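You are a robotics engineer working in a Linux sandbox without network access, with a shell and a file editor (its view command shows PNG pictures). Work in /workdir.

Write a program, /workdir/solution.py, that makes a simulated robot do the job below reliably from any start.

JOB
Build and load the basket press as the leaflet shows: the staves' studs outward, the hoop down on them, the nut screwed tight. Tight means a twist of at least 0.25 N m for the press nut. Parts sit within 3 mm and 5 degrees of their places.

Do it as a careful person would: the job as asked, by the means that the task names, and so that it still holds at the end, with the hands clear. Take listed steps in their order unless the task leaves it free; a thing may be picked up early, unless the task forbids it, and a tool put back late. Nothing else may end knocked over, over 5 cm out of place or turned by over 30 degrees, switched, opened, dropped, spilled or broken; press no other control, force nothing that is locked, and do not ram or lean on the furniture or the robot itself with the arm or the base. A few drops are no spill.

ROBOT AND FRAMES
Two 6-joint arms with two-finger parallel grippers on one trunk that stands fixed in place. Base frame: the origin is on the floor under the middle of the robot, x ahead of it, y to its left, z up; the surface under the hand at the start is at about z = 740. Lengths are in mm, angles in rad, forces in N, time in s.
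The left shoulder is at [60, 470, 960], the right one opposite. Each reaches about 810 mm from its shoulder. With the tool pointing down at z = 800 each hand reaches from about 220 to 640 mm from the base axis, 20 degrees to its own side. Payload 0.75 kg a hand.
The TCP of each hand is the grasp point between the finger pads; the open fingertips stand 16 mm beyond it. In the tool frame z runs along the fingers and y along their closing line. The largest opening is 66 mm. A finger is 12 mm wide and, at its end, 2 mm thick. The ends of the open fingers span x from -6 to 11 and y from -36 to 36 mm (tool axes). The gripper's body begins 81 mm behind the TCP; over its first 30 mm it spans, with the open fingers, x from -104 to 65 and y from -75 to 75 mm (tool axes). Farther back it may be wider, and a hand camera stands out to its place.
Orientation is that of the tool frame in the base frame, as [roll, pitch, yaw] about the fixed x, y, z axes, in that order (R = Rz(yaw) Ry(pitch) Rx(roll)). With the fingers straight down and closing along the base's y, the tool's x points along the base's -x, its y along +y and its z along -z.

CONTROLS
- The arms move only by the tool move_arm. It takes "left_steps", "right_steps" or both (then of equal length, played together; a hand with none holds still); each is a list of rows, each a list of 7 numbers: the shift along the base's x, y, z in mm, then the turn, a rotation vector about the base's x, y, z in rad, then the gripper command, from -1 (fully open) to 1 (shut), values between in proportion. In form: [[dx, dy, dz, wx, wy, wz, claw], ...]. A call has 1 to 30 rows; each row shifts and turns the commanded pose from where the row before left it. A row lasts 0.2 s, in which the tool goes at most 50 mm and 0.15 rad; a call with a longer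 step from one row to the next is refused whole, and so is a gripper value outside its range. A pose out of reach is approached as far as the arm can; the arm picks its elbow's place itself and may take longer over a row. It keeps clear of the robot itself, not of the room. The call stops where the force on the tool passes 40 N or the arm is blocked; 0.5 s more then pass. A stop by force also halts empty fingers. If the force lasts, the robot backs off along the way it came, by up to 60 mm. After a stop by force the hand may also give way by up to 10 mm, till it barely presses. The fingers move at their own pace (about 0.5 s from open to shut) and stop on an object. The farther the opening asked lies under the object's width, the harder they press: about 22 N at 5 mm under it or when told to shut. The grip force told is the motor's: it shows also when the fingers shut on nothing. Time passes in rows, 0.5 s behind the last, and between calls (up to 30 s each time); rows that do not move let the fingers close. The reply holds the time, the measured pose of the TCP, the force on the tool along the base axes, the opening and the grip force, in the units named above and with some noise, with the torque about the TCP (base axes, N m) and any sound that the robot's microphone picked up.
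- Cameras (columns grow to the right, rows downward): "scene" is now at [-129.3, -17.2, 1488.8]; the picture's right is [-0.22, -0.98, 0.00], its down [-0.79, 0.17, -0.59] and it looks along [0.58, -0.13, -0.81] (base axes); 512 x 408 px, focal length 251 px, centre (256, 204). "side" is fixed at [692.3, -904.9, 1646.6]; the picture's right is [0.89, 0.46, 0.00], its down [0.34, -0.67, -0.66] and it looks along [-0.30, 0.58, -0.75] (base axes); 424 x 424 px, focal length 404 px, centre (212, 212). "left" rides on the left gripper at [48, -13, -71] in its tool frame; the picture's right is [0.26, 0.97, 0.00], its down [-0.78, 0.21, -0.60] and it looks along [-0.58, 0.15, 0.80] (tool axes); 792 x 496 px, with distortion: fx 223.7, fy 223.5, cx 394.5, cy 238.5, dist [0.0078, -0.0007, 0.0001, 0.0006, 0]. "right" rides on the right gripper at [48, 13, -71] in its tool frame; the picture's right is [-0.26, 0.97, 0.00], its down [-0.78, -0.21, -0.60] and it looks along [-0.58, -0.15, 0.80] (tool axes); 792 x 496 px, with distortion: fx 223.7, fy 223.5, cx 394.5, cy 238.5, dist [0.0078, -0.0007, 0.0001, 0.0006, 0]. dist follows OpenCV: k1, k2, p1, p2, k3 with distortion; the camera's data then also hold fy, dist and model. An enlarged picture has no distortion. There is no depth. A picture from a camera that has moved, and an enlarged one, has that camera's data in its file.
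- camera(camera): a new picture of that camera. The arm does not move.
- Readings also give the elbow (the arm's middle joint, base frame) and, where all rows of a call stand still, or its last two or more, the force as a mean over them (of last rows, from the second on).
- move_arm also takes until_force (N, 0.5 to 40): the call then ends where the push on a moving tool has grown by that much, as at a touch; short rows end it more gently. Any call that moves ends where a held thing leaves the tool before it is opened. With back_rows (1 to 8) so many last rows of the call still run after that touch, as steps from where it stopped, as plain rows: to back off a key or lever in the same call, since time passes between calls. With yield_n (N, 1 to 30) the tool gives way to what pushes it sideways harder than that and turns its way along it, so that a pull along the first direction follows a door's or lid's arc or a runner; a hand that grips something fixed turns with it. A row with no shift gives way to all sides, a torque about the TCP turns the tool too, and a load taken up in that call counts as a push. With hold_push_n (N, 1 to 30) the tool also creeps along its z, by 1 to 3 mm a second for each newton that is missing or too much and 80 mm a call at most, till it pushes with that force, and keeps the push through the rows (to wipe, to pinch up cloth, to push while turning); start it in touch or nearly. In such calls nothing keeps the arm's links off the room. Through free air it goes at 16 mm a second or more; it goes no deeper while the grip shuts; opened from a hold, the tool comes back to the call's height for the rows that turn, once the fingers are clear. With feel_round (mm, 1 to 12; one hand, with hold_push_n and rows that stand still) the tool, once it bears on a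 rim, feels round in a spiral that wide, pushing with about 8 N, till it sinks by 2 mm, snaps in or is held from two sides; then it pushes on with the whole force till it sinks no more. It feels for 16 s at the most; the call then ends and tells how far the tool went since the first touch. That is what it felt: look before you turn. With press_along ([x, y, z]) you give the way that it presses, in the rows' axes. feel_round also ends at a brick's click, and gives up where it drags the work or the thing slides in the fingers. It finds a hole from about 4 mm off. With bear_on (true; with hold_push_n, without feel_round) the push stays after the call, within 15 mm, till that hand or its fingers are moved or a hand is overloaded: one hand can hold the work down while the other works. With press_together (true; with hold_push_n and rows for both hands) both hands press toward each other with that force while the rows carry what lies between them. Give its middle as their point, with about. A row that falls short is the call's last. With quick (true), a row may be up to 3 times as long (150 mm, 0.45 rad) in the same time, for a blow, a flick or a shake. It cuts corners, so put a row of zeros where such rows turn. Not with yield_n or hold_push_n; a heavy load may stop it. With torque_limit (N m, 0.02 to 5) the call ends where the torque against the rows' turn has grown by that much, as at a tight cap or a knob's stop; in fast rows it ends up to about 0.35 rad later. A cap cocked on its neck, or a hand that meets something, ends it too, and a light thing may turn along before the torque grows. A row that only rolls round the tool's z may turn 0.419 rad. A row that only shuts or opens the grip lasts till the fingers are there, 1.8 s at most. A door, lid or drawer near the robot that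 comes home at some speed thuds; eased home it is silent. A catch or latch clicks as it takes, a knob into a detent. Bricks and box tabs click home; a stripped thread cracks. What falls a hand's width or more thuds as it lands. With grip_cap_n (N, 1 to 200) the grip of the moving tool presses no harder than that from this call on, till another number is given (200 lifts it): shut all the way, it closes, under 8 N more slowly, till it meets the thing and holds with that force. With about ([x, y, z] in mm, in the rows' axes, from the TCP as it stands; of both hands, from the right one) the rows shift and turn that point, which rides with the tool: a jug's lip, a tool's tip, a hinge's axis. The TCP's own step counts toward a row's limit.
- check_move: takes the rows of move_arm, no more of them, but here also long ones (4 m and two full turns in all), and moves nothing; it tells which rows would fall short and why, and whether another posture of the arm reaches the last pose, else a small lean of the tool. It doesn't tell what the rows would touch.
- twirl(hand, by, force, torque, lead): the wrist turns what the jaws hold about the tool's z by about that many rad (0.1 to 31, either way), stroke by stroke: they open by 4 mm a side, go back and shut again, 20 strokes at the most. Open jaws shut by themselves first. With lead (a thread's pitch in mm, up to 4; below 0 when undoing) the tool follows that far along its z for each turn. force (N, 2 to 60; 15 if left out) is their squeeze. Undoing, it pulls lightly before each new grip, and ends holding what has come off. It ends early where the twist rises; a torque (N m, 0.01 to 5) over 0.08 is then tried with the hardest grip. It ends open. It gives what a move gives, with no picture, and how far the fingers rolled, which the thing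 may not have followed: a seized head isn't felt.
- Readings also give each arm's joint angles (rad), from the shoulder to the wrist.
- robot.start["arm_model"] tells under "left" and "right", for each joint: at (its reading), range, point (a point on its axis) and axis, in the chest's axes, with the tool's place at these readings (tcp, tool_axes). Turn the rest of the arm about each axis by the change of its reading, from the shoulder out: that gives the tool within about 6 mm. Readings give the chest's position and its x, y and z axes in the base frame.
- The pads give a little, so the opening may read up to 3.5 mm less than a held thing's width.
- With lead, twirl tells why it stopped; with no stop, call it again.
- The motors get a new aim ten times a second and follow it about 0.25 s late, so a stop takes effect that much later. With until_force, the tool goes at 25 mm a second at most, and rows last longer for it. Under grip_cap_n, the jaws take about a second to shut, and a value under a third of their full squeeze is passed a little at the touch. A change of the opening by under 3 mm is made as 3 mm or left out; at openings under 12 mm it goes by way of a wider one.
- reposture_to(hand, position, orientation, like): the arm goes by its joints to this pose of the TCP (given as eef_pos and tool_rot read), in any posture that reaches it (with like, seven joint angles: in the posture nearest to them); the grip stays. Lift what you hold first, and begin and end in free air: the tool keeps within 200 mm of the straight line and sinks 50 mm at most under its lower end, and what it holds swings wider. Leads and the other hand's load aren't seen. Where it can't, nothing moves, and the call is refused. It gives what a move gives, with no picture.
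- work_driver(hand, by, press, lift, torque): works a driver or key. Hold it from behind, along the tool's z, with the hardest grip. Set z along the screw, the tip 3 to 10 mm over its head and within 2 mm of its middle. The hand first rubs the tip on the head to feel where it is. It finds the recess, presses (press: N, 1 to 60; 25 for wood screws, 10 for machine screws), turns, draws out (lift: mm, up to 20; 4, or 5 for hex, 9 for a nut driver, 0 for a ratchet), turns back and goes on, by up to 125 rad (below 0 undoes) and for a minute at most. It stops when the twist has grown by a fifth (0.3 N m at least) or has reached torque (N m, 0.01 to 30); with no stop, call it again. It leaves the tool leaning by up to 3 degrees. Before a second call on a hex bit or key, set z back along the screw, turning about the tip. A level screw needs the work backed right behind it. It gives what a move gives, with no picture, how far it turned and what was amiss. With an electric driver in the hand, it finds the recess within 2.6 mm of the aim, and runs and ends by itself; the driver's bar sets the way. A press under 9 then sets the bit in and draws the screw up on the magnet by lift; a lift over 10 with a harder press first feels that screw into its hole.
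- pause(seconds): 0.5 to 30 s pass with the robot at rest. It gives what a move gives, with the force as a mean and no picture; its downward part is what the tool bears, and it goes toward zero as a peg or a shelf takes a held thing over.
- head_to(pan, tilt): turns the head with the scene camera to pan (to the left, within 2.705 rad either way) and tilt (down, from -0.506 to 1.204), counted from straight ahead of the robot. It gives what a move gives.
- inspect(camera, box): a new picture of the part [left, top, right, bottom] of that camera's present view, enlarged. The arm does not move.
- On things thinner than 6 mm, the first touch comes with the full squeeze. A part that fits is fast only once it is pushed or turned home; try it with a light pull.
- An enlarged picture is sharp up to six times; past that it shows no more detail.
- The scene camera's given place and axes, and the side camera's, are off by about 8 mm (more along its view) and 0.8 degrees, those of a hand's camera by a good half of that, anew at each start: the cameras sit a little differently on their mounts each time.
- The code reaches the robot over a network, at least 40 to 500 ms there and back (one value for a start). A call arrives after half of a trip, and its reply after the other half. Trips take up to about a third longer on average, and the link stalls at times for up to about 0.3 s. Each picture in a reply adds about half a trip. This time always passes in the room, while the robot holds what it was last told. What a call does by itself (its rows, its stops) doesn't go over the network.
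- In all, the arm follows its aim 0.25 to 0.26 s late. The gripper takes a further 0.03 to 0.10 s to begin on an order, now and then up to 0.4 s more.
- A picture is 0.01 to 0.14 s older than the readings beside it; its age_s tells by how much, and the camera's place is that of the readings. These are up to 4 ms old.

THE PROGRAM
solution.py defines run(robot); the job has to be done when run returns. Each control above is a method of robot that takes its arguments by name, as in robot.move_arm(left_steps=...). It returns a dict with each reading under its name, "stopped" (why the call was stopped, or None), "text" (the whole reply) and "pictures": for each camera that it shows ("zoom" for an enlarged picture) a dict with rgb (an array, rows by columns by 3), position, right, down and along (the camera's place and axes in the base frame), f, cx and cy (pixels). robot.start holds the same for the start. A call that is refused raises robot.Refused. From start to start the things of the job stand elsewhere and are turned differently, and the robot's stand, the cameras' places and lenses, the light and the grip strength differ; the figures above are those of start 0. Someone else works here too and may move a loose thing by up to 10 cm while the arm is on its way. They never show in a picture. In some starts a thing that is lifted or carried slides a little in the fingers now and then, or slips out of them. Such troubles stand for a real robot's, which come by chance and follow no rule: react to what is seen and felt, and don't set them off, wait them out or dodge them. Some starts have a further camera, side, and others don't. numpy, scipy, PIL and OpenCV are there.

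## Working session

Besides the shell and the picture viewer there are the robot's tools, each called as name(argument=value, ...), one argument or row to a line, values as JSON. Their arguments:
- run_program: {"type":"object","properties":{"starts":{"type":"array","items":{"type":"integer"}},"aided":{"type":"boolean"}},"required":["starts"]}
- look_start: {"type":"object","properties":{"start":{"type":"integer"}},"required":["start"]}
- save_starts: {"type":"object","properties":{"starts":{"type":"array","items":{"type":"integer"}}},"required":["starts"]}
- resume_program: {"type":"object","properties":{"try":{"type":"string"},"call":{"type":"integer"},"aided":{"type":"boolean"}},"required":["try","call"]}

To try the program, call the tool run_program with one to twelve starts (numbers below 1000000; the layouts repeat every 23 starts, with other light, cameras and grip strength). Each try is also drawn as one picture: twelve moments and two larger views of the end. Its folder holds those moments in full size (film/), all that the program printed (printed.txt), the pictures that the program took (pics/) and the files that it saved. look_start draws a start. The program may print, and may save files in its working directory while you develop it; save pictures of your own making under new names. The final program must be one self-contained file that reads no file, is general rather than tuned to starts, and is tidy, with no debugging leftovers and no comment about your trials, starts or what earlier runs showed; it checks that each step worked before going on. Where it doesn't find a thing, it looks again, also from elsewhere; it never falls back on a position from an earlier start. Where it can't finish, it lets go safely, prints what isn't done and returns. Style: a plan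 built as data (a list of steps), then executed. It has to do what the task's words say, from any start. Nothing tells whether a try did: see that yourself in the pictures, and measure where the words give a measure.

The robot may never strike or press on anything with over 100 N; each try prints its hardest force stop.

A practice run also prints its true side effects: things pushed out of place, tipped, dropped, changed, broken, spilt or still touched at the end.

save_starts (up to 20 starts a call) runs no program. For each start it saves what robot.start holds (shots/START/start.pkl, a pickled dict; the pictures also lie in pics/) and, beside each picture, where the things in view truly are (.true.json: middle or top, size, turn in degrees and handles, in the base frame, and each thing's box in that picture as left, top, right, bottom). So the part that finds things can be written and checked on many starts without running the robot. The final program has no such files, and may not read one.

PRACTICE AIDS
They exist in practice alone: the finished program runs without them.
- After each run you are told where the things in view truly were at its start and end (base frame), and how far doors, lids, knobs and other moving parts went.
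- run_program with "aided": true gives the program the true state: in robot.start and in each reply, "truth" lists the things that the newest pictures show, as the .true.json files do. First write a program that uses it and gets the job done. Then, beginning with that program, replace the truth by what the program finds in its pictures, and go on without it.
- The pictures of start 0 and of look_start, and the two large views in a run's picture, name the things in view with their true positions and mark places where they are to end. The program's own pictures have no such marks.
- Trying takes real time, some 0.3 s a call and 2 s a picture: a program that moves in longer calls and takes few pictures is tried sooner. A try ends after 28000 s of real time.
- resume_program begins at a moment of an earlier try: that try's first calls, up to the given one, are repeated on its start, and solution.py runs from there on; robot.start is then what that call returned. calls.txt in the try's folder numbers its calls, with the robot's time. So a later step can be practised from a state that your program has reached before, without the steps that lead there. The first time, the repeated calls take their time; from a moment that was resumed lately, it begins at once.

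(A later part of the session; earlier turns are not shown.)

```bash
cd /workdir && cat src/7_plan.py src/8_survey.py
```

```text
# ---------------------------------------------------------------- keeping clear, and choosing grasps

Load = namedtuple("Load", "thing grasp held origin")  # held: the part's pose in the tool frame
Move = namedtuple("Move", "cost thing arm grasp swivel goal")
RELAY = 1.3                                        # the cost of setting a part down on its way
SWIVELS = np.array([0, -1, 1, -2, 2, -3, 3]) / 4.5  # how askew the fingers may close on a part
IN_HAND = np.array([2.5, 1, 2.5, 0.02, 0.05, 0.03])  # how a part may shift and turn between the pads
LET_GO = 4.5                                       # how far each finger opens to let go


def apart(shape, a, b):
    """How far the farthest corner of a shape moves from one pose to another."""
    return length(carry(a, shape.corners) - carry(b, shape.corners)).max()


def gaps(middles, radii, obstacles, most=40.0, floor=BENCH):
    """For rows of balls, the least gap to any obstacle (bulk, pose) and to the bench."""
    least = np.minimum(most, (middles[..., 2] - radii).min(1) - floor)
    low, high = (middles - radii[:, None]).min(1), (middles + radii[:, None]).max(1)
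    for bulk, where in obstacles:
        corners = carry(where, bulk.corners)
        rows = np.flatnonzero(((low < corners.max(0) + most) & (high > corners.min(0) - most)).all(1))
        if len(rows):
            local = carry(inv(where), middles[rows])
            boxed = np.maximum(bulk.low - local, local - bulk.high).max(2)
            row, ball = np.nonzero(boxed - radii < least[rows, None])
            np.minimum.at(least, rows[row], bulk.distance(local[row, ball]) - radii[ball])
    return least


def clearance(arm, q, opening, obstacles, load=None):
    """How far the hand, forearm and load keep from everything, for rows of readings."""
    middles, radii = arm.balls(q, opening)
    if load:
        points = load.thing.shape.points[::2]
        middles = np.concatenate([middles, carry(arm.tool(q) @ load.held, points)], 1)
        radii = np.r_[radii, np.zeros(len(points))]
    return gaps(middles, radii, obstacles)


def route(arm, goal, opening, obstacles):
    """Readings to pass through on the way to a goal, well above the bench and clear of everything; or None."""
    ends, probes = np.array([arm.q, goal]), [(0, 0, 110), (0, 0, 0), (0, 70, -90)]
    tips = carry(arm.tool(ends), probes)
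    room = np.minimum(clearance(arm, ends, opening, obstacles, arm.load), 25)

    @lru_cache(maxsize=None)
    def free(a, b, widening):
        q = np.linspace(a, b, int(np.abs(np.subtract(b, a)).max() / 0.02) + 2)
        away = length(carry(arm.tool(q), probes)[:, None] - tips).max(2)
        need = np.minimum(10 + 125 * widening, (room - 2 + widening * away).min(1))
        low = np.minimum(BENCH + 135, (tips[:, 1, 2] - 5 + 0.8 * np.maximum(away - 25, 0)).min(1))
        return (arm.tool(q)[:, 2, 3] > low).all() and all(
            (clearance(arm, q[k::3], opening, obstacles, arm.load) > need[k::3]).all() for k in range(min(3, len(q))))

    def detours(q, widening):
        """Straight ways out from one end, as lists of readings."""
        tool = arm.tool(q)
        inward = unit((arm.shoulder - tool)[:3, 3] * (1, 1, 0))
        steps = [inward * back + (0, 0, up) for up in (45, 90, 140, 200, 260) for back in (0, 30, 70, 120, 200)]
        found = arm.solve(pose(at=steps + [-tool[:3, 2] * back for back in (50, 100)]) @ tool)
        return [()] + [(tuple(p),) for p in found[within_reach(found) > -0.03] if free(tuple(q), tuple(p), widening)]

    def effort(stops):
        return length(np.diff(stops, axis=0) * (1, 1.5, 1, 0.4, 0.4, 0.1)).sum() + 0.05 * len(stops)

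    for widening in (0.12, 0.05, 0.0):
        for middle in ((), (tuple(arm.solve(arm.home)),)):
            ways = [(tuple(arm.q), *a, *middle, *b, tuple(goal))
                    for a, b in product(detours(arm.q, widening), detours(goal, widening))]
            for stops in sorted(ways, key=effort):
                if all(free(a, b, widening) for a, b in zip(stops, stops[1:])):
                    return np.array(stops[1:])
    return None


def backed(tool, mm=48):
    return tool @ shift(z=-mm)


def strain(arm, tools):
    """A cost of tool poses from reach and lean alone; infinite if they cannot be used."""
    q, lifted, back = (arm.solve(t) for t in (tools, shift(z=25) @ tools, backed(tools)))
    spare = np.minimum(np.minimum(within_reach(q), within_reach(lifted)), within_reach(back))
    lean = np.arccos(np.clip(-tools[..., 2, 2], -1, 1))
    cost = 0.6 * lean ** 2 + 4 * np.maximum(0.2 - spare, 0)
    return np.where((spare > 0) & (lean < 1.4) & (np.abs(back - q).max(-1) < 0.9), cost, np.inf)


def crowding(arm, tool, opening, obstacles, least):
    """A cost of how near the open hand comes to other things as it closes in on this pose."""
    middles, radii = arm.balls(arm.solve(backed(tool, np.array([0, 12, 28, 48]))), opening)
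    if (middles[..., 2] - 1.25 * radii).min() < BENCH + 0.5:
        return np.inf
    gap = gaps(middles, radii, obstacles, 12.0, floor=0).min()
    return 0.08 * (12 - gap) if gap > least else np.inf


@lru_cache(maxsize=None)
def awkwardness(arm, kind):
    """A cost for each grasp of a kind of part: its own, and how unsure the hand camera leaves the part's pose."""
    costs, shape, blank = [], SHAPES[kind], np.zeros((*arm.size[::-1] // 4, 3))
    for grasp in KINDS[kind].grasps:
        view = View(blank, arm.f / 4, arm.centre / 4, grasp.pose @ arm.lens(), fingers(grasp.pose, grasp.width, 3))
        pads = grasp.pose @ shift(*PAD)
        points, _, normals = sight(view, shape, SAME, most=9999)
        lever = levers(view, pads, points, normals) * IN_HAND
        values, axes = np.linalg.eigh(lever.T @ lever + np.eye(6))
        doubts = [apart(shape, SAME, pads @ twist(step) @ inv(pads)) for step in (axes / np.sqrt(values)).T * IN_HAND]
        costs.append(grasp.cost + 0.5 * max(length(doubts) - 1.2, 0))
    return np.array(costs)


def swivelled(tool, angle):
    """A tool pose turned about the upright through its pads."""
    pads = pose(at=(tool @ shift(*PAD))[..., :3, 3])
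    return pads @ turn("z", angle) @ inv(pads) @ tool


def spread_for(grasp, swivel):
    """The opening with which the fingers close in on a grasp."""
    return min(WIDEST, grasp.width / np.cos(swivel) + 16 * abs(np.tan(swivel)) + 2 * grasp.gap)


def taking(arm, thing, obstacles, bound):
    """For each grasp, the cost of taking a thing by it, and by how much the hand has to swivel the thing."""
    grasps = KINDS[thing.kind].grasps
    tools = swivelled(thing.where @ np.array([grasp.pose for grasp in grasps])[:, None], SWIVELS)
    costs = strain(arm, tools) + awkwardness(arm, thing.kind)[:, None] + 4 * np.sqrt(np.abs(SWIVELS))
    costs[[k for name, k in thing.failed if name == arm.name]] += 1.5
    least, swivels = np.full(len(grasps), float(bound)), np.zeros(len(grasps))
    for k, j in np.ndindex(costs.shape):
        if costs[k, j] < least[k]:
            cost = costs[k, j] + crowding(arm, tools[k, j], spread_for(grasps[k], SWIVELS[j]), obstacles, 2)
            if cost < least[k]:
                least[k], swivels[k] = cost, SWIVELS[j]
    return np.where(least < bound, least, np.inf), swivels


def putting(arm, kind, goals, costs, obstacles, before):
    """For each grasp, the cost of putting a part at the best of the goals, and that goal's number."""
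    grasps = KINDS[kind].grasps
    least, chosen = np.full(len(grasps), np.inf), np.zeros(len(grasps), int)
    in_press = carry(goals, [SHAPES[kind].middle])[:, 0, 2] > BENCH + RING
    for k in np.argsort(before):
        if before[k] + costs.min() < least.min() + 1.5:
            totals = strain(arm, goals @ grasps[k].pose) + costs + before[k] + grasps[k].seating * in_press
            for j in np.argsort(totals)[:12]:
                if totals[j] < least[k]:
                    cost = totals[j] + crowding(arm, goals[j] @ grasps[k].pose, grasps[k].width + 2 * LET_GO, obstacles, 0)
                    if cost < least[k]:
                        least[k], chosen[k] = cost, j
    return least, chosen


def best_move(arm, thing, goals, costs, obstacles, bound):
    """The cheapest way under a bound for an arm to take a thing to one of the goals, or None."""
    before, swivels = taking(arm, thing, obstacles, bound - costs.min())
    totals, chosen = putting(arm, thing.kind, goals, costs, obstacles, before)
    k = np.argmin(totals)
    return Move(totals[k], thing, arm, k, swivels[k], goals[chosen[k]]) if totals[k] < bound else None


def resting_places(arm, kind, rest, goals, costs, obstacles, bench):
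    """Free places on the bench for a part, with the cost of taking it from there to one of the goals."""
    shape, grasps = SHAPES[kind], KINDS[kind].grasps
    onward = putting(arm, kind, goals, costs, obstacles, awkwardness(arm, kind)
                     + np.array([0 if (rest @ grasp.pose)[2, 2] < -0.3 else np.inf for grasp in grasps]))[0]
    good = np.argsort(onward)[:8]
    if np.isinf(onward.min()):
        return np.zeros((0, 4, 4)), np.zeros(0)
    spots = prism(np.mgrid[200:700:20, -600:400:20].reshape(2, -1).T, BENCH)
    spots = spots[(bench.distance(spots) < -12) & (gaps(spots[:, None], np.zeros(1), obstacles, 25.0, floor=0) > 20)]
    places = (pose(at=spots)[:, None] @ turn("z", np.arange(12) * PI / 6) @ rest).reshape(-1, 4, 4)
    totals = (strain(arm, places[:, None] @ np.array([grasps[k].pose for k in good])) + onward[good]).min(1)
    places, totals = places[np.isfinite(totals)], totals[np.isfinite(totals)]
    points = shape.points[::len(shape.points) // 40]
    room = gaps(carry(places, points), np.zeros(len(points)), obstacles, 50.0, floor=0)
    return places[room > 14], (totals + RELAY + 0.025 * (50 - room))[room > 14]


def viewpoints(arm, target, taken, count):
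    """Readings, unlike each other and those taken before, at which the hand camera looks down at a target."""
    rng, chosen = np.random.default_rng(2), []
    spin, lean, roll, distance = rng.uniform((-PI, 0, -PI, 260), (PI, 0.8, PI, 430), (3000, 4)).T
    tools = turn("z", spin) @ turn("y", lean) @ turn("z", roll) @ DOWN
    lens = tools @ arm.lens()
    gaze = lens[:, :3, :3] @ unit(np.array([0, -0.62, 1]))
    tools[:, :3, 3] = target - gaze * distance[:, None] - lens[:, :3, 3]
    q, hand = arm.solve(tools), carry(tools, np.vstack([PALM.corners, (0, 0, 16), (65, 0, -70)]))
    q = q[(within_reach(q) > 0.1) & (gaze[:, 2] < -0.6) & (hand[..., 1] * arm.side > -330).all(1)
          & ((hand[..., 2] > BENCH + SPINDLE + 50) & (hand[..., 0] > 130) & (hand[..., 0] < 600)).all(1)]
    while len(q) and len(chosen) < count:
        chosen.append(q[np.argmax(length((q[:, None] - [*taken, *chosen]) * (3, 2, 2, 1.5, 1.5, 0.6)).min(1))])
    return sorted(chosen, key=lambda stop: stop[5])


def stroke(arm, nut):
    """Tool poses that turn the nut on by up to half a turn, leaning outward no more than the reach needs."""
    hub, angles = pose(at=carry(nut, (0, 0, 16))), np.linspace(0, PI, 29)
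    outward = turn("z", np.arctan2(*(hub - arm.shoulder)[1::-1, 3]))
    best = (0, [])
    for lean, flip in product(np.arange(5) * 0.07, (SAME, HALF_TURN)):
        tools = (hub @ outward @ turn("y", -lean) @ inv(hub @ outward) @ nut @ flip
                 @ turn("z", -angles) @ shift(z=-angles * PITCH / (2 * PI)) @ HUB_GRASP.pose)
        q = arm.solve(tools)
        good = np.minimum(within_reach(q), within_reach(arm.solve(backed(tools, 30)))) > 0.01
        count = np.argmin(np.r_[good & (q[:, 5] >= q[0, 5]), False])
        best = max(best, (count - 30 * lean, tools[:count]), key=lambda option: option[0])
    if len(best[1]) < 8:
        raise Trouble("the nut cannot be turned from here")
    return best[1]


# ---------------------------------------------------------------- what stands where

STOCK = [kind for kind in KINDS for _ in KINDS[kind].seats]
UNSEEN = Bulk([cuboid(170, 900, -900, 600, BENCH, BENCH + SPINDLE)])  # where things may stand before they are found
SIGHTINGS = [("right", "press", 7), ("right", "rack", 3), ("left", "press", 4), ("left", "rack", 5)]
OUTLOOKS = [("right", 280, -480, 0, 0), ("right", 480, -360, 0.25, 0), ("right", 280, -160, 0, 0),
            ("right", 380, -140, 0, PI), ("right", 520, -200, 0.25, PI),
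            ("left", 280, 250, 0, 0), ("left", 480, 160, 0.25, 0), ("left", 420, 180, 0, PI)]


def levelled(where, height):
    """A pose without its tilt, at a given height."""
    return shift(*where[:2, 3], height) @ turn("z", np.arctan2(where[1, 0], where[0, 0]))


class Survey(Rig):
    """The robot with its knowledge of the bench."""

    def __init__(self, robot):
        super().__init__(robot)
        self.things, self.scenery, self.bench = [], [], None

    @property
    def press(self):
        return self.calibration.marks["press"]

    def fixtures(self):
        return [(SHAPES[name], where) for name, where in self.calibration.marks.items()] + self.scenery

    def obstacles(self, *without):
        bodies = [thing.body() for thing in self.things if thing not in without] + self.fixtures()
        return [(shape.bulk, where) for shape, where in bodies] + [(DECK, SAME)] + [(UNSEEN, SAME)] * (not self.bench)

    def assembly(self, *without):
        """The press with the parts that are in it."""
        return [(SHAPES["press"], self.press)] + [thing.body() for thing in self.things
                                                  if thing.seat is not None and thing not in without]

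    def travel(self, arm, tool, opening=None):
        """Take an arm to a pose through free air, with the other one out of its way."""
        for mover in sorted(self.arms, key=lambda a: a is arm):
            goal = mover.solve(tool if mover is arm else mover.home)
            if np.abs(goal - mover.q).max() > (0.01 if mover is arm else 0.1):
                load = [mover.load.thing] if mover.load else []
                width = opening if mover is arm and opening else mover.width
                stops = route(mover, goal, width, self.obstacles(*load))
                if stops is None:
                    raise Trouble(f"the {mover.name} arm finds no free way")
                self.sweep(mover, stops, opening if mover is arm else None)

    def park(self):
        self.travel(self.right, self.right.home)

    def find_fixtures(self):
        """Find the press and the rack with the head camera, which is turned for a second and a third look."""
        self.park()
        for pan in (None, 0.15, -0.3):
            if pan:
                self.robot.head_to(pan=pan, tilt=0.9)
                self.scene.told = camera_pose(self.robot.camera(camera="scene")["pictures"]["scene"])
            evidence = Evidence([self.panorama()], [], -120)
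            finds = [evidence.seek(name, [SAME], 6)[0] for name in ("press", "rack")]
            if min(find.score for find in finds) > 0.3:
                self.calibration.marks = {find.kind: levelled(find.where, BENCH) for find in finds}
                return
        raise Trouble("the press and the rack are not both in sight")

    def sighting(self, camera, mark, spread):
        """Add a look at the press or the rack to the calibration; tells if it was found."""
        shape, where = SHAPES[mark], self.calibration.marks[mark]
        view = self.look(camera, carry(where, shape.corners), 1.6 * spread)
        fit = hunt(view, [(shape, where)], where, (spread,) * 3 + (spread / 300,) * 3)
        found = fit.share > 0.4 and fit.count > 100
        if found:
            self.calibration.add(camera, camera.told, view, mark, fit)
            self.calibration.adjust()
        return found

    def calibrate(self):
        """Learn where the cameras and hands truly are, from many sides of the press and the rack."""
        for mark in self.calibration.marks:
            self.sighting(self.scene, mark, 8)
        taken = {arm: [arm.q] for arm in self.arms}
        for name, mark, count in SIGHTINGS:
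            arm = getattr(self, name)
            target = carry(self.calibration.marks[mark], SHAPES[mark].middle * 0.7)
            for q in viewpoints(arm, target, taken[arm], count):
                self.travel(arm, arm.tool(q))
                if self.sighting(arm, mark, 18 if len(taken[arm]) < 4 else 8):
                    taken[arm].append(q)
        if min(len(stops) for stops in taken.values()) < 6 or np.median(np.abs(self.calibration.residual)) > 1.5:
            raise Trouble("the cameras do not agree on where the press is")

    def overviews(self, heading):
        """Wide views from high over the bench with both hand cameras, turned by a heading."""
        views = []
        for name, x, y, lean, yaw in OUTLOOKS:
            arm = getattr(self, name)
            tool = shift(x, y, BENCH + 350) @ turn("y", -lean) @ turn("z", yaw + heading - 0.27 * arm.side) @ DOWN
            if within_reach(arm.solve(tool)) > 0:
                self.travel(arm, tool, 14)
                views.append(self.mosaic(arm, np.zeros(2), 2, 2, 1))
        return views

    def take_stock(self):
        """Find all the parts that are not in the press; while some are missing, look from other sides."""
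        seated = [thing for thing in self.things if thing.seat is not None]
        wanted = list(STOCK)
        for thing in seated:
            wanted.remove(thing.kind)
        self.park()
        views = [self.panorama()]
        if not self.scenery:
            leaflet = Evidence(views, self.fixtures(), self.press[1, 3]).leaflet()
            self.scenery = [(SHAPES["leaflet"], leaflet.where)] * int(leaflet.score > 0.3)
        for heading in (0, PI / 2, -PI / 2):
            views += self.overviews(heading)
            loose, missing = inventory(views, self.fixtures() + [thing.body() for thing in seated], wanted, self.press[1, 3])
            if not missing:
                break
        self.things = seated + loose
        if not self.bench:
            corners = [carry(where, shape.corners) for shape, where in self.fixtures()[:2] + [t.body() for t in loose]]
            self.bench = Bulk([prism(np.vstack(corners)[:, :2], BENCH - 100, BENCH + 100)])
```

```bash
cd /workdir && cat src/9_job.py; cat dev/tracing.py
```

```text
# ---------------------------------------------------------------- the job

SEATED = (2, 2, 1, 0.015, 0.015, 0.04)             # how a part that was let go may stand from its seat


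def rest_of(thing):
    """The way of lying on the bench that is nearest to a thing's pose."""
    return max(KINDS[thing.kind].rests, key=lambda rest: rest[2, :3] @ thing.where[2, :3])


class Job(Survey):
    """The steps of building the press."""

    # ------------------------------------------------------------ choosing

    def open_seats(self, kind):
        """The numbers of the empty seats, the one farthest from the right shoulder first."""
        taken = [thing.seat for thing in self.things if thing.kind == kind]
        reach = length((self.press @ KINDS[kind].seats - self.right.shoulder)[:, :2, 3])
        return [k for k in np.argsort(-reach) if k not in taken]

    def choose(self, kind, seat):
        """The best next move toward filling a seat, and how many more moves the part needs after it."""
        seats = self.press @ KINDS[kind].seats[seat] @ KINDS[kind].twins
        loose = [thing for thing in self.things if thing.kind == kind and thing.seat is None]
        loose = [thing for thing in loose if overlap(thing.body(), (thing.shape, seats[0]))] or loose
        goals = {thing: (seats, np.zeros(len(seats))) for thing in loose}
        best, bound = None, np.inf
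        for more in range(3):
            for thing in loose:
                obstacles, tired = self.obstacles(thing), 1.5 * thing.moves * more
                if bound < (RELAY + 0.5 + 3 * (more > 1)) * more + tired or not len(goals[thing][0]):
                    continue
                if more:
                    rest = SAME if more == 1 else rest_of(thing)
                    found = [resting_places(arm, kind, rest, *goals[thing], obstacles, self.bench) for arm in self.arms]
                    goals[thing] = [np.concatenate(column) for column in zip(*found)]
                places, costs = goals[thing]
                for arm in self.arms if len(places) else ():
                    move = best_move(arm, thing, places, costs + tired, obstacles, bound)
                    if move:
                        best, bound = (move, more), move.cost
        if not best:
            raise Trouble(f"no {kind} can be reached")
        return best

    # ------------------------------------------------------------ looking

    def locate(self, arm, thing):
        """Find a loose thing anew with the hand camera; tells how well its model fits."""
        view = self.look(arm, thing.corners(), 18)
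        screens = [(*other.body(), 1) for other in self.things if other is not thing] + [(*self.fixtures()[0], 1)]
        fit = hunt(view, [thing.body()], thing.frame(), (5, 5, 1.5, 0.01, 0.01, 0.06), screens)
        if fit.share > 0.4:
            thing.where = fit.motion @ thing.where
            thing.where = facing([view.reduced(2)], thing, screens, 15)
        return fit.share

    def in_hand(self, arm, view, screens=()):
        """Measure how the load sits in the fingers."""
        thing, grasp, held, _ = arm.load
        if arm.width < grasp.width - 4:
            raise Trouble(f"the {thing.kind} has left the fingers")
        tool = arm.tool()
        body, frame = [(thing.shape, tool @ held)], tool @ shift(*PAD)
        fit = align([view], body, frame, IN_HAND, screens, (16, 8, 4))
        if fit.share < 0.45:
            fit = max(fit, hunt(view, body, frame, 3 * IN_HAND, screens), key=lambda option: option.share)
        thing.where = fit.motion @ tool @ held
        arm.load = arm.load._replace(held=inv(tool) @ thing.where)

    def gauge(self, arm, seat):
        """Look at the load and the press together; gives the seat as it lies for this arm here."""
        thing = arm.load.thing
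        thing.where = arm.tool() @ arm.load.held
        view = self.look(arm, thing.corners(), 22)
        self.in_hand(arm, view, [(*body, 0.5) for body in self.assembly()])
        return self.seen_seat(view, thing, seat)

    def seen_seat(self, view, thing, seat):
        """A seat as it lies in a view of the press, with a thing before it."""
        fit = align([view], self.assembly(), seat, (1.5, 1.5, 0.7, 0.004, 0.004, 0.004), [(*thing.body(), 1.5)])
        return fit.motion @ seat if fit.share > 0.3 else seat

    # ------------------------------------------------------------ handling

    def pick(self, move):
        """Take a thing up; tells False if it stands elsewhere than planned for."""
        arm, thing, planned = move.arm, move.thing, move.thing.where
        grasp = KINDS[thing.kind].grasps[move.grasp]
        opening = spread_for(grasp, move.swivel)
        self.travel(arm, backed(swivelled(planned @ grasp.pose, move.swivel)), opening + 16)
        if self.locate(arm, thing) < 0.4:
            raise Trouble(f"a {thing.kind} is not where it was")
        if apart(thing.shape, planned, thing.where) > 8:
            return False
        tool = swivelled(thing.where @ grasp.pose, move.swivel)
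        self.glide(arm, backed(tool, 26), opening=opening)
        self.settle(arm, backed(tool, 26), PAD, 1.5)
        self.settle(arm, tool, PAD, 1.2, 1.2, step=4)
        self.grip(arm, 0)
        thing.failed.add((arm.name, move.grasp))
        arm.load = Load(thing, grasp, inv(grasp.pose), tool @ inv(grasp.pose))
        self.glide(arm, shift(z=25) @ tool)
        self.in_hand(arm, self.look(arm, carry(arm.tool() @ arm.load.held, thing.shape.corners)))
        return True

    def offset(self, arm, goal):
        """How the load stands from a goal, as a twist in the goal's frame."""
        return untwist(inv(goal) @ arm.tool() @ arm.load.held)

    def holding(self, arm, goal, *offset):
        """The tool's pose that holds the load at an offset from a goal."""
        return goal @ shift(*offset) @ inv(arm.load.held)

    def release(self, arm):
        thing, grasp, held, _ = arm.load
        thing.where, arm.load = arm.tool() @ held, None
        self.grip(arm, grasp.width + 2 * LET_GO)
        self.glide(arm, backed(arm.tool(), 22), step=4)
        self.glide(arm, backed(arm.tool(), 26), opening=grasp.width + 2 * grasp.gap + 16)

    def set_down(self, arm, goal):
        """Stand the load on the bench."""
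        thing = arm.load.thing
        self.travel(arm, self.holding(arm, goal, 0, 0, 25))
        self.in_hand(arm, self.look(arm, carry(arm.tool() @ arm.load.held, thing.shape.corners)))
        self.glide(arm, self.holding(arm, goal, 0, 0, 7), step=5)
        goal = shift(*(arm.tool() @ arm.load.held - goal)[:2, 3]) @ goal
        self.glide(arm, self.holding(arm, goal, 0, 0, -3), step=2, free=False)
        self.release(arm)
        thing.where = goal
        if self.locate(arm, thing) < 0.4:
            raise Trouble(f"the {thing.kind} does not stand where it was set down")

    def approach(self, arm, seat):
        """Bring the load to the first free entry of its seat."""
        thing, obstacles = arm.load.thing, self.obstacles(arm.load.thing)
        for entry in KINDS[thing.kind].entries:
            q = arm.solve(self.holding(arm, seat, *entry))
            if within_reach(q) > -0.03 and clearance(arm, q[None], arm.width, obstacles, arm.load) > 4:
                stops = route(arm, q, arm.width, obstacles)
                if stops is not None:
                    return self.sweep(arm, stops)
        raise Trouble(f"the {thing.kind} cannot be brought to its place")

    def insert(self, arm, seat):
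        """Lower the load into its seat; where it meets a rim or ends up aside, lift it and aim anew."""
        thing = arm.load.thing
        kind, sole = KINDS[thing.kind], thing.shape.corners[thing.shape.corners[:, 2] < 1]
        levels = [*np.arange(kind.gate - 7, 1, -10), -1.5]
        goal, hover = self.gauge(arm, seat), kind.gate + 5
        for _ in range(14):
            self.settle(arm, self.holding(arm, goal, 0, 0, hover), arm.load.held[:3, 3], kind.slack, step=5)
            for height in [height for height in levels if height < hover]:
                self.glide(arm, self.holding(arm, goal, 0, 0, height), step=3, free=False)
                goal = self.gauge(arm, seat)
                miss = inv(goal) @ thing.where
                if miss[2, 3] > max(height + 5, 4.5) or carry(miss, sole)[:, 2].max() > max(height, 0) + 8:
                    hover = kind.gate + 5
                    break
            else:
                if length(miss[:2, 3]) < kind.play and abs(miss[1, 0]) < 0.06:
                    return
                hover = 5
            self.glide(arm, shift(z=hover + 3 - miss[2, 3]) @ arm.tool(), step=5, free=False)
            goal = self.gauge(arm, seat)
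        raise Trouble(f"the {thing.kind} does not go into its place")

    def confirm(self, arm, thing, seat):
        """Look at a part that was let go in its seat; tells whether it sits there."""
        view = self.look(arm, thing.corners(), 22)
        goal = self.seen_seat(view, thing, seat)
        fit = align([view], [(thing.shape, goal)], goal @ shift(*thing.shape.middle), SEATED,
                    [(*body, 0.5) for body in self.assembly()], (16, 8, 4))
        if fit.share < 0.3:
            raise Trouble(f"the {thing.kind} is not seen in its place")
        miss = inv(goal) @ fit.motion @ goal
        sits = (length((carry(miss, thing.shape.middle) - thing.shape.middle)[:2]) < 2.2 and miss[2, 3] < 3
                and length(untwist(miss)[3:]) < 0.06)
        thing.where = seat @ (levelled(miss, 0) if sits else miss)
        return sits

    def fill(self, kind):
        """Bring parts of a kind to all their seats, by way of the bench where one grasp will not do."""
        for _ in range(10 * len(KINDS[kind].seats)):
            seats = self.open_seats(kind)
            if not seats:
                return
            move, more = self.choose(kind, seats[0])
            if self.pick(move):
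                if more:
                    self.set_down(move.arm, move.goal)
                else:
                    self.approach(move.arm, move.goal)
                    self.insert(move.arm, move.goal)
                    self.release(move.arm)
                    move.thing.seat = seats[0] if self.confirm(move.arm, move.thing, move.goal) else None
                move.thing.moves += 1
                move.thing.failed.clear()
        raise Trouble(f"a {kind} does not get to its place")

    def tighten(self):
        """Screw the nut down by half turns till it bears on the blocks with the twist asked for."""
        arm, nut = self.right, next(thing for thing in self.things if thing.kind == "nut")
        opening, idle = HUB_GRASP.width + 2 * HUB_GRASP.gap, [0.1]
        for _ in range(40):
            self.travel(arm, backed(stroke(arm, nut.where)[0], 30), opening)
            if self.locate(arm, nut) < 0.3:
                raise Trouble("the nut is not on the spindle")
            local = inv(self.press) @ nut.where
            nut.where = self.press @ levelled(local, local[2, 3])
            tools = stroke(arm, nut.where)
            self.settle(arm, tools[0], PAD, 1.5, 1.5, step=4)
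            self.grip(arm, 0)
            before, goal = arm.q[5], np.median(idle) + TIGHT
            aims = arm.solve(shift(z=-2.5) @ tools) - arm.lags.mean(0)
            if self.play(arm, [*aims[1:], aims[-1]], torque_limit=0.3):
                for _ in range(25):
                    if arm.torque < goal and arm.aim[5] < JOINT_HIGH[5]:
                        self.play(arm, [arm.aim + (0, 0, 0, 0, 0, 0.015)] * 2)
            else:
                idle.append(min(arm.torque, 0.3))
            twist_felt, turned = arm.torque, arm.q[5] - before
            self.play(arm, [arm.q - arm.lags.mean(0)])
            self.grip(arm, opening)
            self.glide(arm, backed(arm.tool(), 30), step=5)
            nut.where = nut.where @ turn("z", -turned) @ shift(z=-turned * PITCH / (2 * PI))
            if twist_felt >= goal:
                if local[2, 3] > NUT_HOME + 4:
                    raise Trouble("the nut has seized above the blocks")
                return
        raise Trouble("the nut does not draw tight")

    # ------------------------------------------------------------ after trouble

    def let_go(self):
        """Put back what a hand still holds, open it and draw it back."""
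        for arm in self.arms:
            if arm.load and arm.width > arm.load.grasp.width - 4:
                self.glide(arm, shift(z=35) @ arm.tool(), step=5, free=False)
                self.set_down(arm, arm.load.origin)
            elif arm.tool()[2, 3] < BENCH + SPINDLE + 30:
                arm.load = None
                self.grip(arm, max(arm.opening, arm.width + 2 * LET_GO))
                self.glide(arm, backed(arm.tool(), 35), step=5)
            arm.load = None

    def attempt(self, action, arguments):
        """Carry out a step; after trouble, free the hands, look anew and try again. Tells if it is done."""
        for tries in range(TRIES):
            try:
                if tries:
                    self.let_go()
                    if self.bench:
                        self.take_stock()
                getattr(self, action)(*arguments)
                return True
            except (Trouble, self.robot.Refused) as trouble:
                print(f"Trouble: {trouble}")
        return False

    def withdraw(self):
        for action in (self.let_go, self.let_go, self.park):
            try:
                action()
            except (Trouble, self.robot.Refused) as trouble:
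                print(f"Trouble: {trouble}")


TRIES = 6
PLAN = [
    ("find the press", "find_fixtures"),
    ("calibrate the cameras and arms", "calibrate"),
    ("find the parts", "take_stock"),
    ("load the parcels", "fill", "parcel"),
    ("stand the staves in their slots, studs outward", "fill", "stave"),
    ("lower the hoop onto the studs", "fill", "hoop"),
    ("lay in the half boards", "fill", "board"),
    ("lay on the blocks", "fill", "block"),
    ("set the nut on the spindle", "fill", "nut"),
    ("screw the nut tight", "tighten"),
]


def run(robot, job=None):
    job = job or Job(robot)
    for number, (_, action, *arguments) in enumerate(PLAN):
        if not job.attempt(action, arguments):
            print("Not done:", "; ".join(step[0] for step in PLAN[number:]))
            break
    else:
        print("The press is built and the nut is tight.")
    job.withdraw()
"""Dev only: a Job that logs what it does."""
from harness import *
import traceback, copy
class Counting:
    def __init__(s,robot,n=0): s.robot=robot; s.n=n; s.start=robot.start; s.Refused=robot.Refused; s.time=robot.start['time_s']; s.last=None
    def __getattr__(s,name):
        f=getattr(s.robot,name)
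        def call(**k):
            r=f(**k); s.n+=1; s.time=r.get('time_s',s.time)
            if name!='inspect': s.last=r
            if r.get('stopped'): say('   STOPPED',s.n,r['stopped'])
            for line in r['text'].split('\n'):
                if 'sound' in line.lower() or 'hear' in line.lower(): say('   SOUND',s.n,line[:200])
            return r
        return call
FITS=[]
def wrapfit(name):
    f=getattr(core,name)
    def g(views,bodies,frame,spread,*a,**k):
        top=not wrapfit.depth; wrapfit.depth+=1
        try: fit=f(views,bodies,frame,spread,*a,**k)
        finally: wrapfit.depth-=1
        if top and not wrapfit.quiet: FITS.append((views[0] if isinstance(views,list) else views,[(s,fit.motion@w) for s,w in bodies],fit,six(inv(frame)@fit.motion@frame),a[0] if a else ()))
        return fit
    setattr(core,name,g)
wrapfit.depth=0; wrapfit.quiet=False
wrapfit('align'); wrapfit('hunt')
def flush(tag,n):
    if not FITS: return
    imgs={}; txt=[]
    for i,(v,b,fit,m,scr) in enumerate(FITS):
        imgs[id(v)]=overlay(v,b,scr,col=[(0,255,255),(255,255,0),(255,0,255)][i%3],img=imgs.get(id(v))); txt.append('%.2f/%d %s'%(fit.share,fit.count,m.round(1)))
    for k,im in enumerate(imgs.values()): cv2.imwrite('o%04d%s_%s.jpg'%(n,'abcdefghijklmnopqrstuvwxyz'[k%26] if k else '',tag),im,[cv2.IMWRITE_JPEG_QUALITY,88])
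    say('  ',n,tag,' | '.join(txt[:4])); FITS.clear()
class Traced(Job):
    def __init__(s,robot):
        s.robot=Counting(robot); s.resumed=s.restore()
        if not s.resumed: super().__init__(s.robot)
    def dump(s):
        r=s.robot; d={k:v for k,v in s.__dict__.items() if k!='robot'}
        class P(pickle.Pickler):
            def persistent_id(self,o):
                for k,v in SHAPES.items():
                    if o is v: return k
                if isinstance(o,np.ndarray) and o.size>300000: return 'big'
        with open('state_%04d_%.1f.pkl'%(r.n,r.time),'wb') as f: P(f).dump(d)
    def restore(s):
        class U(pickle.Unpickler):
            def persistent_load(self,k): return SHAPES.get(k)
        c=[]
        for f in glob.glob('/workdir/runs/*/state_*.pkl'):
            t=float(f[:-4].split('_')[-1])
            if abs(t-s.robot.time)<1.5 and s.robot.time>0:
                d=U(open(f,'rb')).load(); c.append((max(round(length(a.chain(a.q)[2][:3,3]-s.robot.start[a.name+'_eef_pos'])/3) for a in d['arms']),-os.path.getmtime(f),f,d))
        if not c: return False
        e,_,f,d=min(c,key=lambda c:c[:2]); say('restored',f,e); s.__dict__.update(d); s.robot.n=int(f.split('_')[-2]); return True
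def hook(name,text=None):
    f=getattr(Job,name)
    def g(s,*a,**k):
        top=not hook.depth; hook.depth+=1
        try: r=f(s,*a,**k)
        finally:
            hook.depth-=1
            if top: flush(name,s.robot.n)
        if text: say('     ',text(s,r,*a))
        return r
    setattr(Traced,name,g)
hook.depth=0
hook('locate'); hook('in_hand'); hook('sighting'); hook('confirm',lambda s,r,arm,thing,seat:'sits %s %s'%(r,six(inv(seat)@thing.where).round(1))); hook('gauge',lambda s,r,arm,seat:'off %s held %s w %.1f F %s'%((s.offset(arm,r)*[1,1,1,57.3,57.3,57.3]).round(1),six(arm.load.grasp.pose@arm.load.held).round(1),arm.width,arm.force))
def _choose(s,kind,seat):
    s.dump(); t0=time.time(); m,more=Job.choose(s,kind,seat); g=KINDS[kind].grasps[m.grasp]
    say('==',s.robot.n,kind,seat,m.arm.name,'from',m.thing.where[:3,3].round(),'to',m.goal[:3,3].round(),'more',more,'cost %.1f'%m.cost,'w',g.width,'pad',(g.pose@shift(*PAD))[:3,3].round(),'lean %.0f'%np.degrees(np.arccos(-.9999*(m.goal@g.pose)[2,2])),'swivel %.2f'%m.swivel,'%.1fs'%(time.time()-t0))
    return m,more
Traced.choose=_choose
def _settle(s,arm,tool,*a,**k):
    n=s.robot.n; r=Job.settle(s,arm,tool,*a,**k)
    if not r: say('      settle',r,s.robot.n-n,six(inv(tool)@arm.tool()).round(1))
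    return r
Traced.settle=_settle

_route=core.route
def route2(arm,goal,*a):
    t0=time.time(); r=_route(arm,goal,*a)
    if time.time()-t0>1.5 or r is None or len(r)>3: say('      route',None if r is None else len(r),'%.1fs'%(time.time()-t0))
    return r
core.route=route2

def start_no():
    return int(os.getcwd().split('start')[-1])
def pack(v): return dict(png=cv2.imencode('.png',v.rgb)[1],f=v.f,centre=v.centre,camera=v.camera,screens=v.screens)
def unpack(d): return View(cv2.imdecode(d['png'],1),d['f'],d['centre'],d['camera'],d['screens'])
def names(bodies): return [(next(k for k,v in SHAPES.items() if v is s),w) for s,w in bodies]
_inv=core.inventory; NINV=[0]
def inv2(views,known,wanted,middle):
    NINV[0]+=1; t0=time.time()
    pickle.dump(dict(views=[pack(v) for v in views],known=names(known),wanted=wanted),open('stock%d.pkl'%NINV[0],'wb'))
    wrapfit.quiet=True; things,missing=_inv(views,known,wanted,middle); wrapfit.quiet=False
    cv2.imwrite('stock%d.jpg'%NINV[0],overlay(views[0],known+[t.body() for t in things]))
    T=truth_things(start_no()%23); o=[]
    for t in things:
        u=min(T,key=lambda u:length(u.frame()[:3,3]-t.frame()[:3,3])); e=six(inv(u.where)@t.where); sym=t.kind in('hoop','block','nut')
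        if u.kind!=t.kind or length(e[:3])>12 or min(abs(e[5]),abs(abs(e[5])-180) if sym else 999)>5: o.append('%s%s~%s%s'%(t.kind,t.where[:3,3].round(),u.kind,e.round()))
    say('STOCK',NINV[0],len(views),'views missing',missing,'odd',*o,'%.0fs'%(time.time()-t0))
    return things,missing
core.inventory=inv2
def _find(s):
    wrapfit.quiet=True; pan=Job.panorama
    def p2(self):
        v=pan(self); pickle.dump(pack(v),open('pan.pkl','wb')); return v
    Traced.panorama=p2
    try: Job.find_fixtures(s)
    finally: wrapfit.quiet=False; del Traced.panorama
    say('FIX',[(n,six(w)[[0,1,5]].round()) for n,w in names(s.fixtures())])
Traced.find_fixtures=_find
def _cal(s):
    try: Job.calibrate(s)
    finally: say('CAL',len(s.calibration.sightings),'median %.2f'%np.median(np.abs(s.calibration.residual)),'max',np.abs(s.calibration.residual).max(1).round(1),six(s.press)[[0,1,5]])
Traced.calibrate=_cal
def _attempt(s,action,arguments):
    if s.resumed and action in('find_fixtures','calibrate','take_stock') and (s.bench or action=='find_fixtures' or (action=='calibrate' and len(s.calibration.sightings)>10)): return True
    say('##',s.robot.n,action,*arguments,'t=%.0f'%s.robot.time); s.dump()
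    return Job.attempt(s,action,arguments)
Traced.attempt=_attempt
def _print(*a):
    say('PRINT',*a)
    if sys.exc_info()[0]: say('    at',' < '.join(f.name for f in traceback.extract_tb(sys.exc_info()[2])[::-1] if 'core' in f.filename))
    print(*[str(x)[:90] for x in a])
core.print=_print
def _let_go(s):
    s.dump(); Job.let_go(s)
Traced.let_go=_let_go
def main(robot):
    t0=time.time(); job=Traced(robot)
    try: core.run(robot,job)
    except Exception: say(traceback.format_exc()); raise
    say('END',job.robot.n,'calls t=%.0f real %.0f'%(job.robot.time,time.time()-t0))

def _grip(s,arm,opening,*a):
    Job.grip(s,arm,opening,*a)
    if opening==0: say('      grip',s.robot.n,'w',arm.width,'F',arm.force)
Traced.grip=_grip
```

```bash
cd /workdir && ls runs/ | tr '\n' ' '; echo; ls runs/018_start29 | grep -v '^o0\|^state' | head -20; head -c 1500 runs/018_start29/calls.txt; echo; cat dev/harness.py; cat tools/brief.sh; du -sh runs; df -h /workdir | tail -1
```

```text
003_start0 004_start0 005_start8 006_start0 007_start0 008_start0 009_start0 010_start0 010_start21 010_start5 010_start8 011_start0 012_start0 013_start0 014_start0 015_start0 016_start0 017_start23 017_start24 017_start28 018_start24 018_start27 018_start28 018_start29 
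calls.txt
film
film.png
log.txt
pan.pkl
pics
printed.txt
solution.py
stock1.jpg
stock1.pkl
1 3.7 s move_arm
2 8.8 s move_arm
3 8.9 s inspect
4 9.1 s inspect
5 9.3 s inspect
6 9.6 s inspect
7 9.8 s inspect
8 10.0 s inspect
9 10.2 s inspect
10 10.5 s inspect
11 13.2 s inspect
12 13.9 s inspect
13 20.9 s move_arm
14 22.9 s move_arm
15 23.1 s inspect
16 29.9 s move_arm
17 30.1 s inspect
18 36.2 s move_arm
19 36.4 s inspect
20 43.7 s move_arm
21 46.0 s move_arm
22 46.1 s inspect
23 51.8 s move_arm
24 52.0 s inspect
25 56.6 s move_arm
26 56.8 s inspect
27 63.5 s move_arm
28 63.6 s inspect
29 71.0 s move_arm
30 77.7 s move_arm
31 79.3 s move_arm
32 79.5 s inspect
33 85.6 s move_arm
34 85.8 s inspect
35 92.8 s move_arm
36 95.1 s move_arm
37 95.2 s inspect
38 101.3 s move_arm
39 106.8 s move_arm
40 106.9 s inspect
41 111.9 s move_arm
42 112.0 s inspect
43 119.4 s move_arm
44 125.1 s move_arm
45 125.2 s inspect
46 129.9 s move_arm
47 130.0 s inspect
48 137.4 s move_arm
49 144.3 s move_arm
50 145.9 s move_arm
51 146.1 s inspect
52 150.4 s move_arm
53 150.6 s inspect
54 157.7 s move_arm
55 163.3 s move_arm
56 163.5 s inspect
57 167.6 s move_arm
58 167.8 s inspect
59 172.5 s move_arm
60 172.6 s inspect
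61 179.7 s move_arm
62 181.8 s move_arm
63 183.1 s move_arm
64 183.2 s inspect
65 183.4 s inspect
66 183.6 s inspect
67 183.9 s inspect
68 184.1 s inspect
69 184.3 s inspect
70 184.5 s inspect
71 184.8 s inspect
72 191.6 s move_arm
73 191.7 s inspect
74 191.9 s inspect
75 195.1 s move_arm
76 195.3 s inspect
77 195.5 s inspect
78 198.9 s move_arm
79 199.1 s inspect
80 199.3 s insp
"""Dev only: cached calibration, truth, logging."""
import sys, pickle, glob, os, time
sys.path[:0]=['/workdir','/workdir/tools']
import numpy as np, cv2
import core
from core import *
np.set_printoptions(precision=2,suppress=True,linewidth=190)
LOGF=None; COUNT=[0]
def say(*a):
    global LOGF
    if LOGF is None: LOGF=open('log.txt','w')
    print(*a,file=LOGF,flush=True)
def six(m): return untwist(m)*[1,1,1,57.3,57.3,57.3]
def key(start): return tuple(np.round(start['pictures']['scene']['position'],0))+(round(start['pictures']['scene']['f']),)
def cached(rig,start):
    for f in sorted(glob.glob('/workdir/runs/*/survey.pkl')):
        d=pickle.load(open(f,'rb'))
        if key(d['start'])==key(start):
            for c in rig.calibration.cameras:
                c.error=d['errors'][c.name]
                if c.name!='scene': c.mount=Arm(c.name,d['start']).mount; c.read(start)
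            rig.calibration.marks=d['marks']; return d
def layout_of(start):
    import json
    best=None
    for s in range(23):
        d=pickle.load(open(f'/workdir/shots/{s}/start.pkl','rb'))
        e=np.abs(np.array(d['left_eef_pos'])-start['left_eef_pos']).sum()+np.abs(np.array(d['right_eef_pos'])-start['right_eef_pos']).sum()
        if best is None or e<best[0]: best=(e,s)
    return best[1]
def true_pose(t):
    n=t['name'].split()[1]; x,y,z=t['centre']
    W=shift(x,y,t['foot_top_z'][0])@turn('z',np.radians(t['yaw']))
    if n=='stave':
        if t['tilt']>45: W=W@turn('z',np.pi)@KINDS['stave'].rests[1]
        else: W=W@turn('z',np.pi)@shift(0,-2.5,0)
    return n,W
def truth_things(s):
    from truth import truth
    return [Thing(*true_pose(t)) for t in truth(s)]
def overlay(view,bodies,screens=(),col=(0,255,255),img=None):
    if img is None:
        img=view.rgb[...,::-1].astype(float); img=np.clip(img*np.clip(115/np.median(img[...,1]),1,3),0,255).astype(np.uint8).copy()
    for k,(sh,W) in enumerate(bodies):
        for p in sight(view,sh,W,[(s,w,0) for j,(s,w) in enumerate(bodies) if j!=k]+list(screens),3000)[1]:
            cv2.circle(img,tuple((p*16).round().astype(int)),10,col,-1,cv2.LINE_AA,4)
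    return img
def save(tag,img):
    COUNT[0]+=1; cv2.imwrite('o%03d_%s.jpg'%(COUNT[0],tag),img,[cv2.IMWRITE_JPEG_QUALITY,90]); return COUNT[0]
def bench(job):
    pts=np.vstack([t.corners() for t in job.things]+[carry(W,s.corners) for s,W in job.fixtures()])
    job.bench=Bulk([prism(pts[:,:2],BENCH-100,BENCH+100)])
#!/bin/bash
# brief.sh RUNDIR... : the notable lines of logs
for d in "$@"; do echo "--- $d"; grep -E "^STOCK|^PRINT|^    at|^END|STOPPED|SOUND|sits False|Error|route None" $d/log.txt | grep -vE "missing \[\] odd [0-9]+s" | cut -c1-${W:-190}; done
2.1G	runs
/dev/vda        252G  3.7G   78G   5% /
```

```bash
cd /workdir && tail -n 75 runs/018_start29/log.txt | cut -c1-220 | head -60
```

```text
   11 sighting 0.84/393 [-1.9  0.8  8.2  0.3 -0.6  0.2]
   12 sighting 0.88/225 [-4.4  8.1 -2.3 -0.  -0.3  0.2]
   15 sighting 0.80/396 [  1.4 -10.    1.2  -0.8  -0.6   1.8]
   17 sighting 0.77/390 [-1.1 -2.6  0.4 -0.  -0.7  0. ]
   19 sighting 0.71/394 [-3.5 -0.4 -1.8 -0.2  0.7 -0.5]
   22 sighting 0.80/384 [ 0.3 -0.2  0.2 -0.1 -0.  -0. ]
   24 sighting 0.79/387 [ 0.3  0.3 -0.1  0.   0.1  0. ]
   26 sighting 0.72/395 [ 0.2 -0.1 -0.7 -0.  -0.1  0.1]
   28 sighting 0.82/387 [-0.4 -0.2 -0.2 -0.1 -0.1 -0.1]
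   32 sighting 0.73/226 [-0.2  1.6 -0.3 -0.  -0.  -0.1]
   34 sighting 0.82/232 [ 0.3 -0.8 -0.2 -0.2  0.   0. ]
   37 sighting 0.78/231 [ 0.1  0.1 -0.5 -0.2 -0.  -0.1]
   40 sighting 0.84/394 [ 2.9 -3.4 -8.3  1.1 -0.9 -3.6]
   42 sighting 0.87/391 [-7.9 -9.   7.  -1.1 -0.8 -1. ]
   45 sighting 0.89/392 [-2.1 -3.4 -0.5 -0.3  0.3 -0.4]
   47 sighting 0.86/396 [-0.5  0.   0.3 -0.1 -0.1  0. ]
   51 sighting 0.88/228 [-0.4 -0.1 -1.  -0.1  0.   0.1]
   53 sighting 0.81/234 [ 0.2  0.1 -1.1 -0.3  0.   0.1]
   56 sighting 0.83/224 [-0.6  0.1 -0.4  0.5  0.1 -0. ]
   58 sighting 0.85/225 [ 0.  -0.3  0.8  0.1 -0.   0. ]
   60 sighting 0.83/235 [ 0.   0.9 -0.3 -0.1  0.   0.1]
CAL 21 median 0.19 max [0.4 0.6 0.2 0.4 0.5 0.3 0.5 0.6 0.3 0.3 0.4 0.5 0.3 0.4 0.4 0.3 0.4 0.6 1.  0.4 0.5] [ 430.77 -148.94    0.19]
## 60 take_stock t=172
STOCK 1 9 views missing [] odd 45s
## 99 fill parcel t=236
== 99 parcel 1 right from [337.  -5. 740.] to [ 458. -149.  790.] more 0 cost 2.2 w 36.4 pad [-15.   0.  71.] lean 15 swivel 0.00 1.3s
   104 locate 0.70/114 [-0.3  0.7  0.7 -0.   0.2  0.2]
      settle False 5 [-1.3  0.1  1.7  0.1 -0.2 -0. ]
      grip 113 w 36.7 F [3.5 5.2 0.8]
   115 in_hand 0.78/101 [ 1.3 -0.  -1.3 -0.3  0.2 -0.1]
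      route 4 1.2s
   118 gauge 0.84/103 [-0.3  0.5  0.  -0.7  0.4  0.1] | 0.70/386 [ 0.2 -0.4 -0.2 -0.1 -0.  -0.1]
      off [-0.5  8.5 23.1 -2.3 -0.3  0.2] held [ 1.3 -1.6  1.7 -0.9 -0.6 -0.2] w 36.7 F [ 7.9  7.3 -2.6]
   122 gauge 0.83/102 [ 0.  -0.2 -0.5  0.6  0.5  0. ] | 0.78/388 [ 0.2 -0.1  0.  -0.1 -0.  -0.1]
      off [ 1.2 -1.   7.1  0.3 -0.5  0. ] held [ 1.8 -0.7  2.3 -0.4 -1.1 -0.1] w 36.7 F [ 1.2  2.1 -0.4]
   124 gauge 0.83/102 [ 0.1  0.3  0.1 -0.2  0.3 -0. ] | 0.78/384 [ 0.2 -0.5 -0.1 -0.  -0.  -0. ]
      off [-0.2 -2.3  0.1 -0.6 -0.2  0.5] held [ 2.3 -1.2  2.3 -0.6 -1.4 -0.2] w 36.7 F [-2.1 -1.6  5. ]
   126 gauge 0.83/100 [-0.4  0.  -0.  -0.1  0.  -0.1] | 0.77/385 [ 0.2 -0.4 -0.1 -0.1 -0.  -0. ]
      off [-0.5 -3.3  6.8 -1.1 -0.1  1. ] held [ 1.9 -1.4  2.3 -0.7 -1.5 -0.1] w 36.7 F [ 1.3  2.7 -5.4]
   130 gauge 0.82/101 [ 0.3 -0.   0.1  0.2  0.3  0.1] | 0.76/392 [ 0.2 -0.3 -0.1 -0.1 -0.  -0.1]
      off [-1.   0.5  0.6  0.1 -0.   0.4] held [ 2.6 -1.1  2.3 -0.4 -1.8 -0.2] w 36.7 F [-3.4 -2.2  4.1]
   134 confirm 0.80/381 [ 0.1 -0.4  0.  -0.1 -0.  -0. ] | 0.78/116 [-1.3  0.8  0.3  0.1  0.1  0.6]
      sits True [-1.4  0.8  0.   0.   0.   0.6]
== 134 parcel 0 left from [349. 246. 739.] to [ 403. -149.  790.] more 0 cost 2.9 w 36.4 pad [15.  0. 76.] lean 45 swivel 0.00 0.7s
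   138 locate 0.65/237 [-0.9 -0.3  0.5 -0.6  0.   0.2]
      settle False 5 [-0.9 -0.4  0.8  0.2  0.1  0.1]
      grip 146 w 36.7 F [-0.8 -1.   0.2]
   148 in_hand 0.64/210 [-0.5 -0.1 -0.7 -0.6  0.9 -0.8]
   151 gauge 0.61/210 [ 0.1 -0.4  0.3  0.2  0.1 -0. ] | 0.72/476 [ 0.6  0.3  0.1  0.1 -0.  -0.1]
      off [ 3.9 25.3 16.8  1.1 -1.3 -1. ] held [ 1.4  0.6  0.3  0.2 -1.   0.9] w 36.7 F [-1.3  3.4 -0.1]
   158 gauge 0.66/206 [ 0.3  0.   0.1 -0.1  2.   0. ] | 0.72/560 [ 0.4  0.  -0.3  0.2  0.1 -0.1]
      off [ 0.5  1.7 15.5  0.4 -1.2  0.2] held [ 4.1  0.4 -0.4  0.1 -3.   0.9] w 36.7 F [ 0.3 -0.6  6.6]
   160 gauge 0.66/192 [-0.4  0.3  0.2  0.4 -0.3  0.6] | 0.73/578 [ 0.6 -0.  -0.1  0.1  0.1 -0.1]
      off [ 0.7  1.9 15.4  0.3 -1.1 -0.5] held [ 3.3  0.1 -0.2 -0.  -2.7  0.3] w 36.7 F [ 4.  -4.3 -3.7]
      settle False 5 [-0.5 -2.9  2.7  0.3 -0.1 -0. ]
   167 gauge 0.64/201 [ 0.3 -0.3 -0.7 -0.4  2.  -0.4] | 0.73/568 [ 0.7  0.2 -0.1  0.1  0.1 -0.1]
      off [ 0.9  0.6 15.4  0.9 -1.2  1.1] held [ 6.7  0.4 -0.2  0.  -4.7  0.8] w 36.7 F [-2.9  3.   8.1]
PRINT Trouble: row 1 steps farther than a row can; nothing moved
    at play < glide < insert < fill < attempt
PRINT Trouble: row 1 steps farther than a row can; nothing moved
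```

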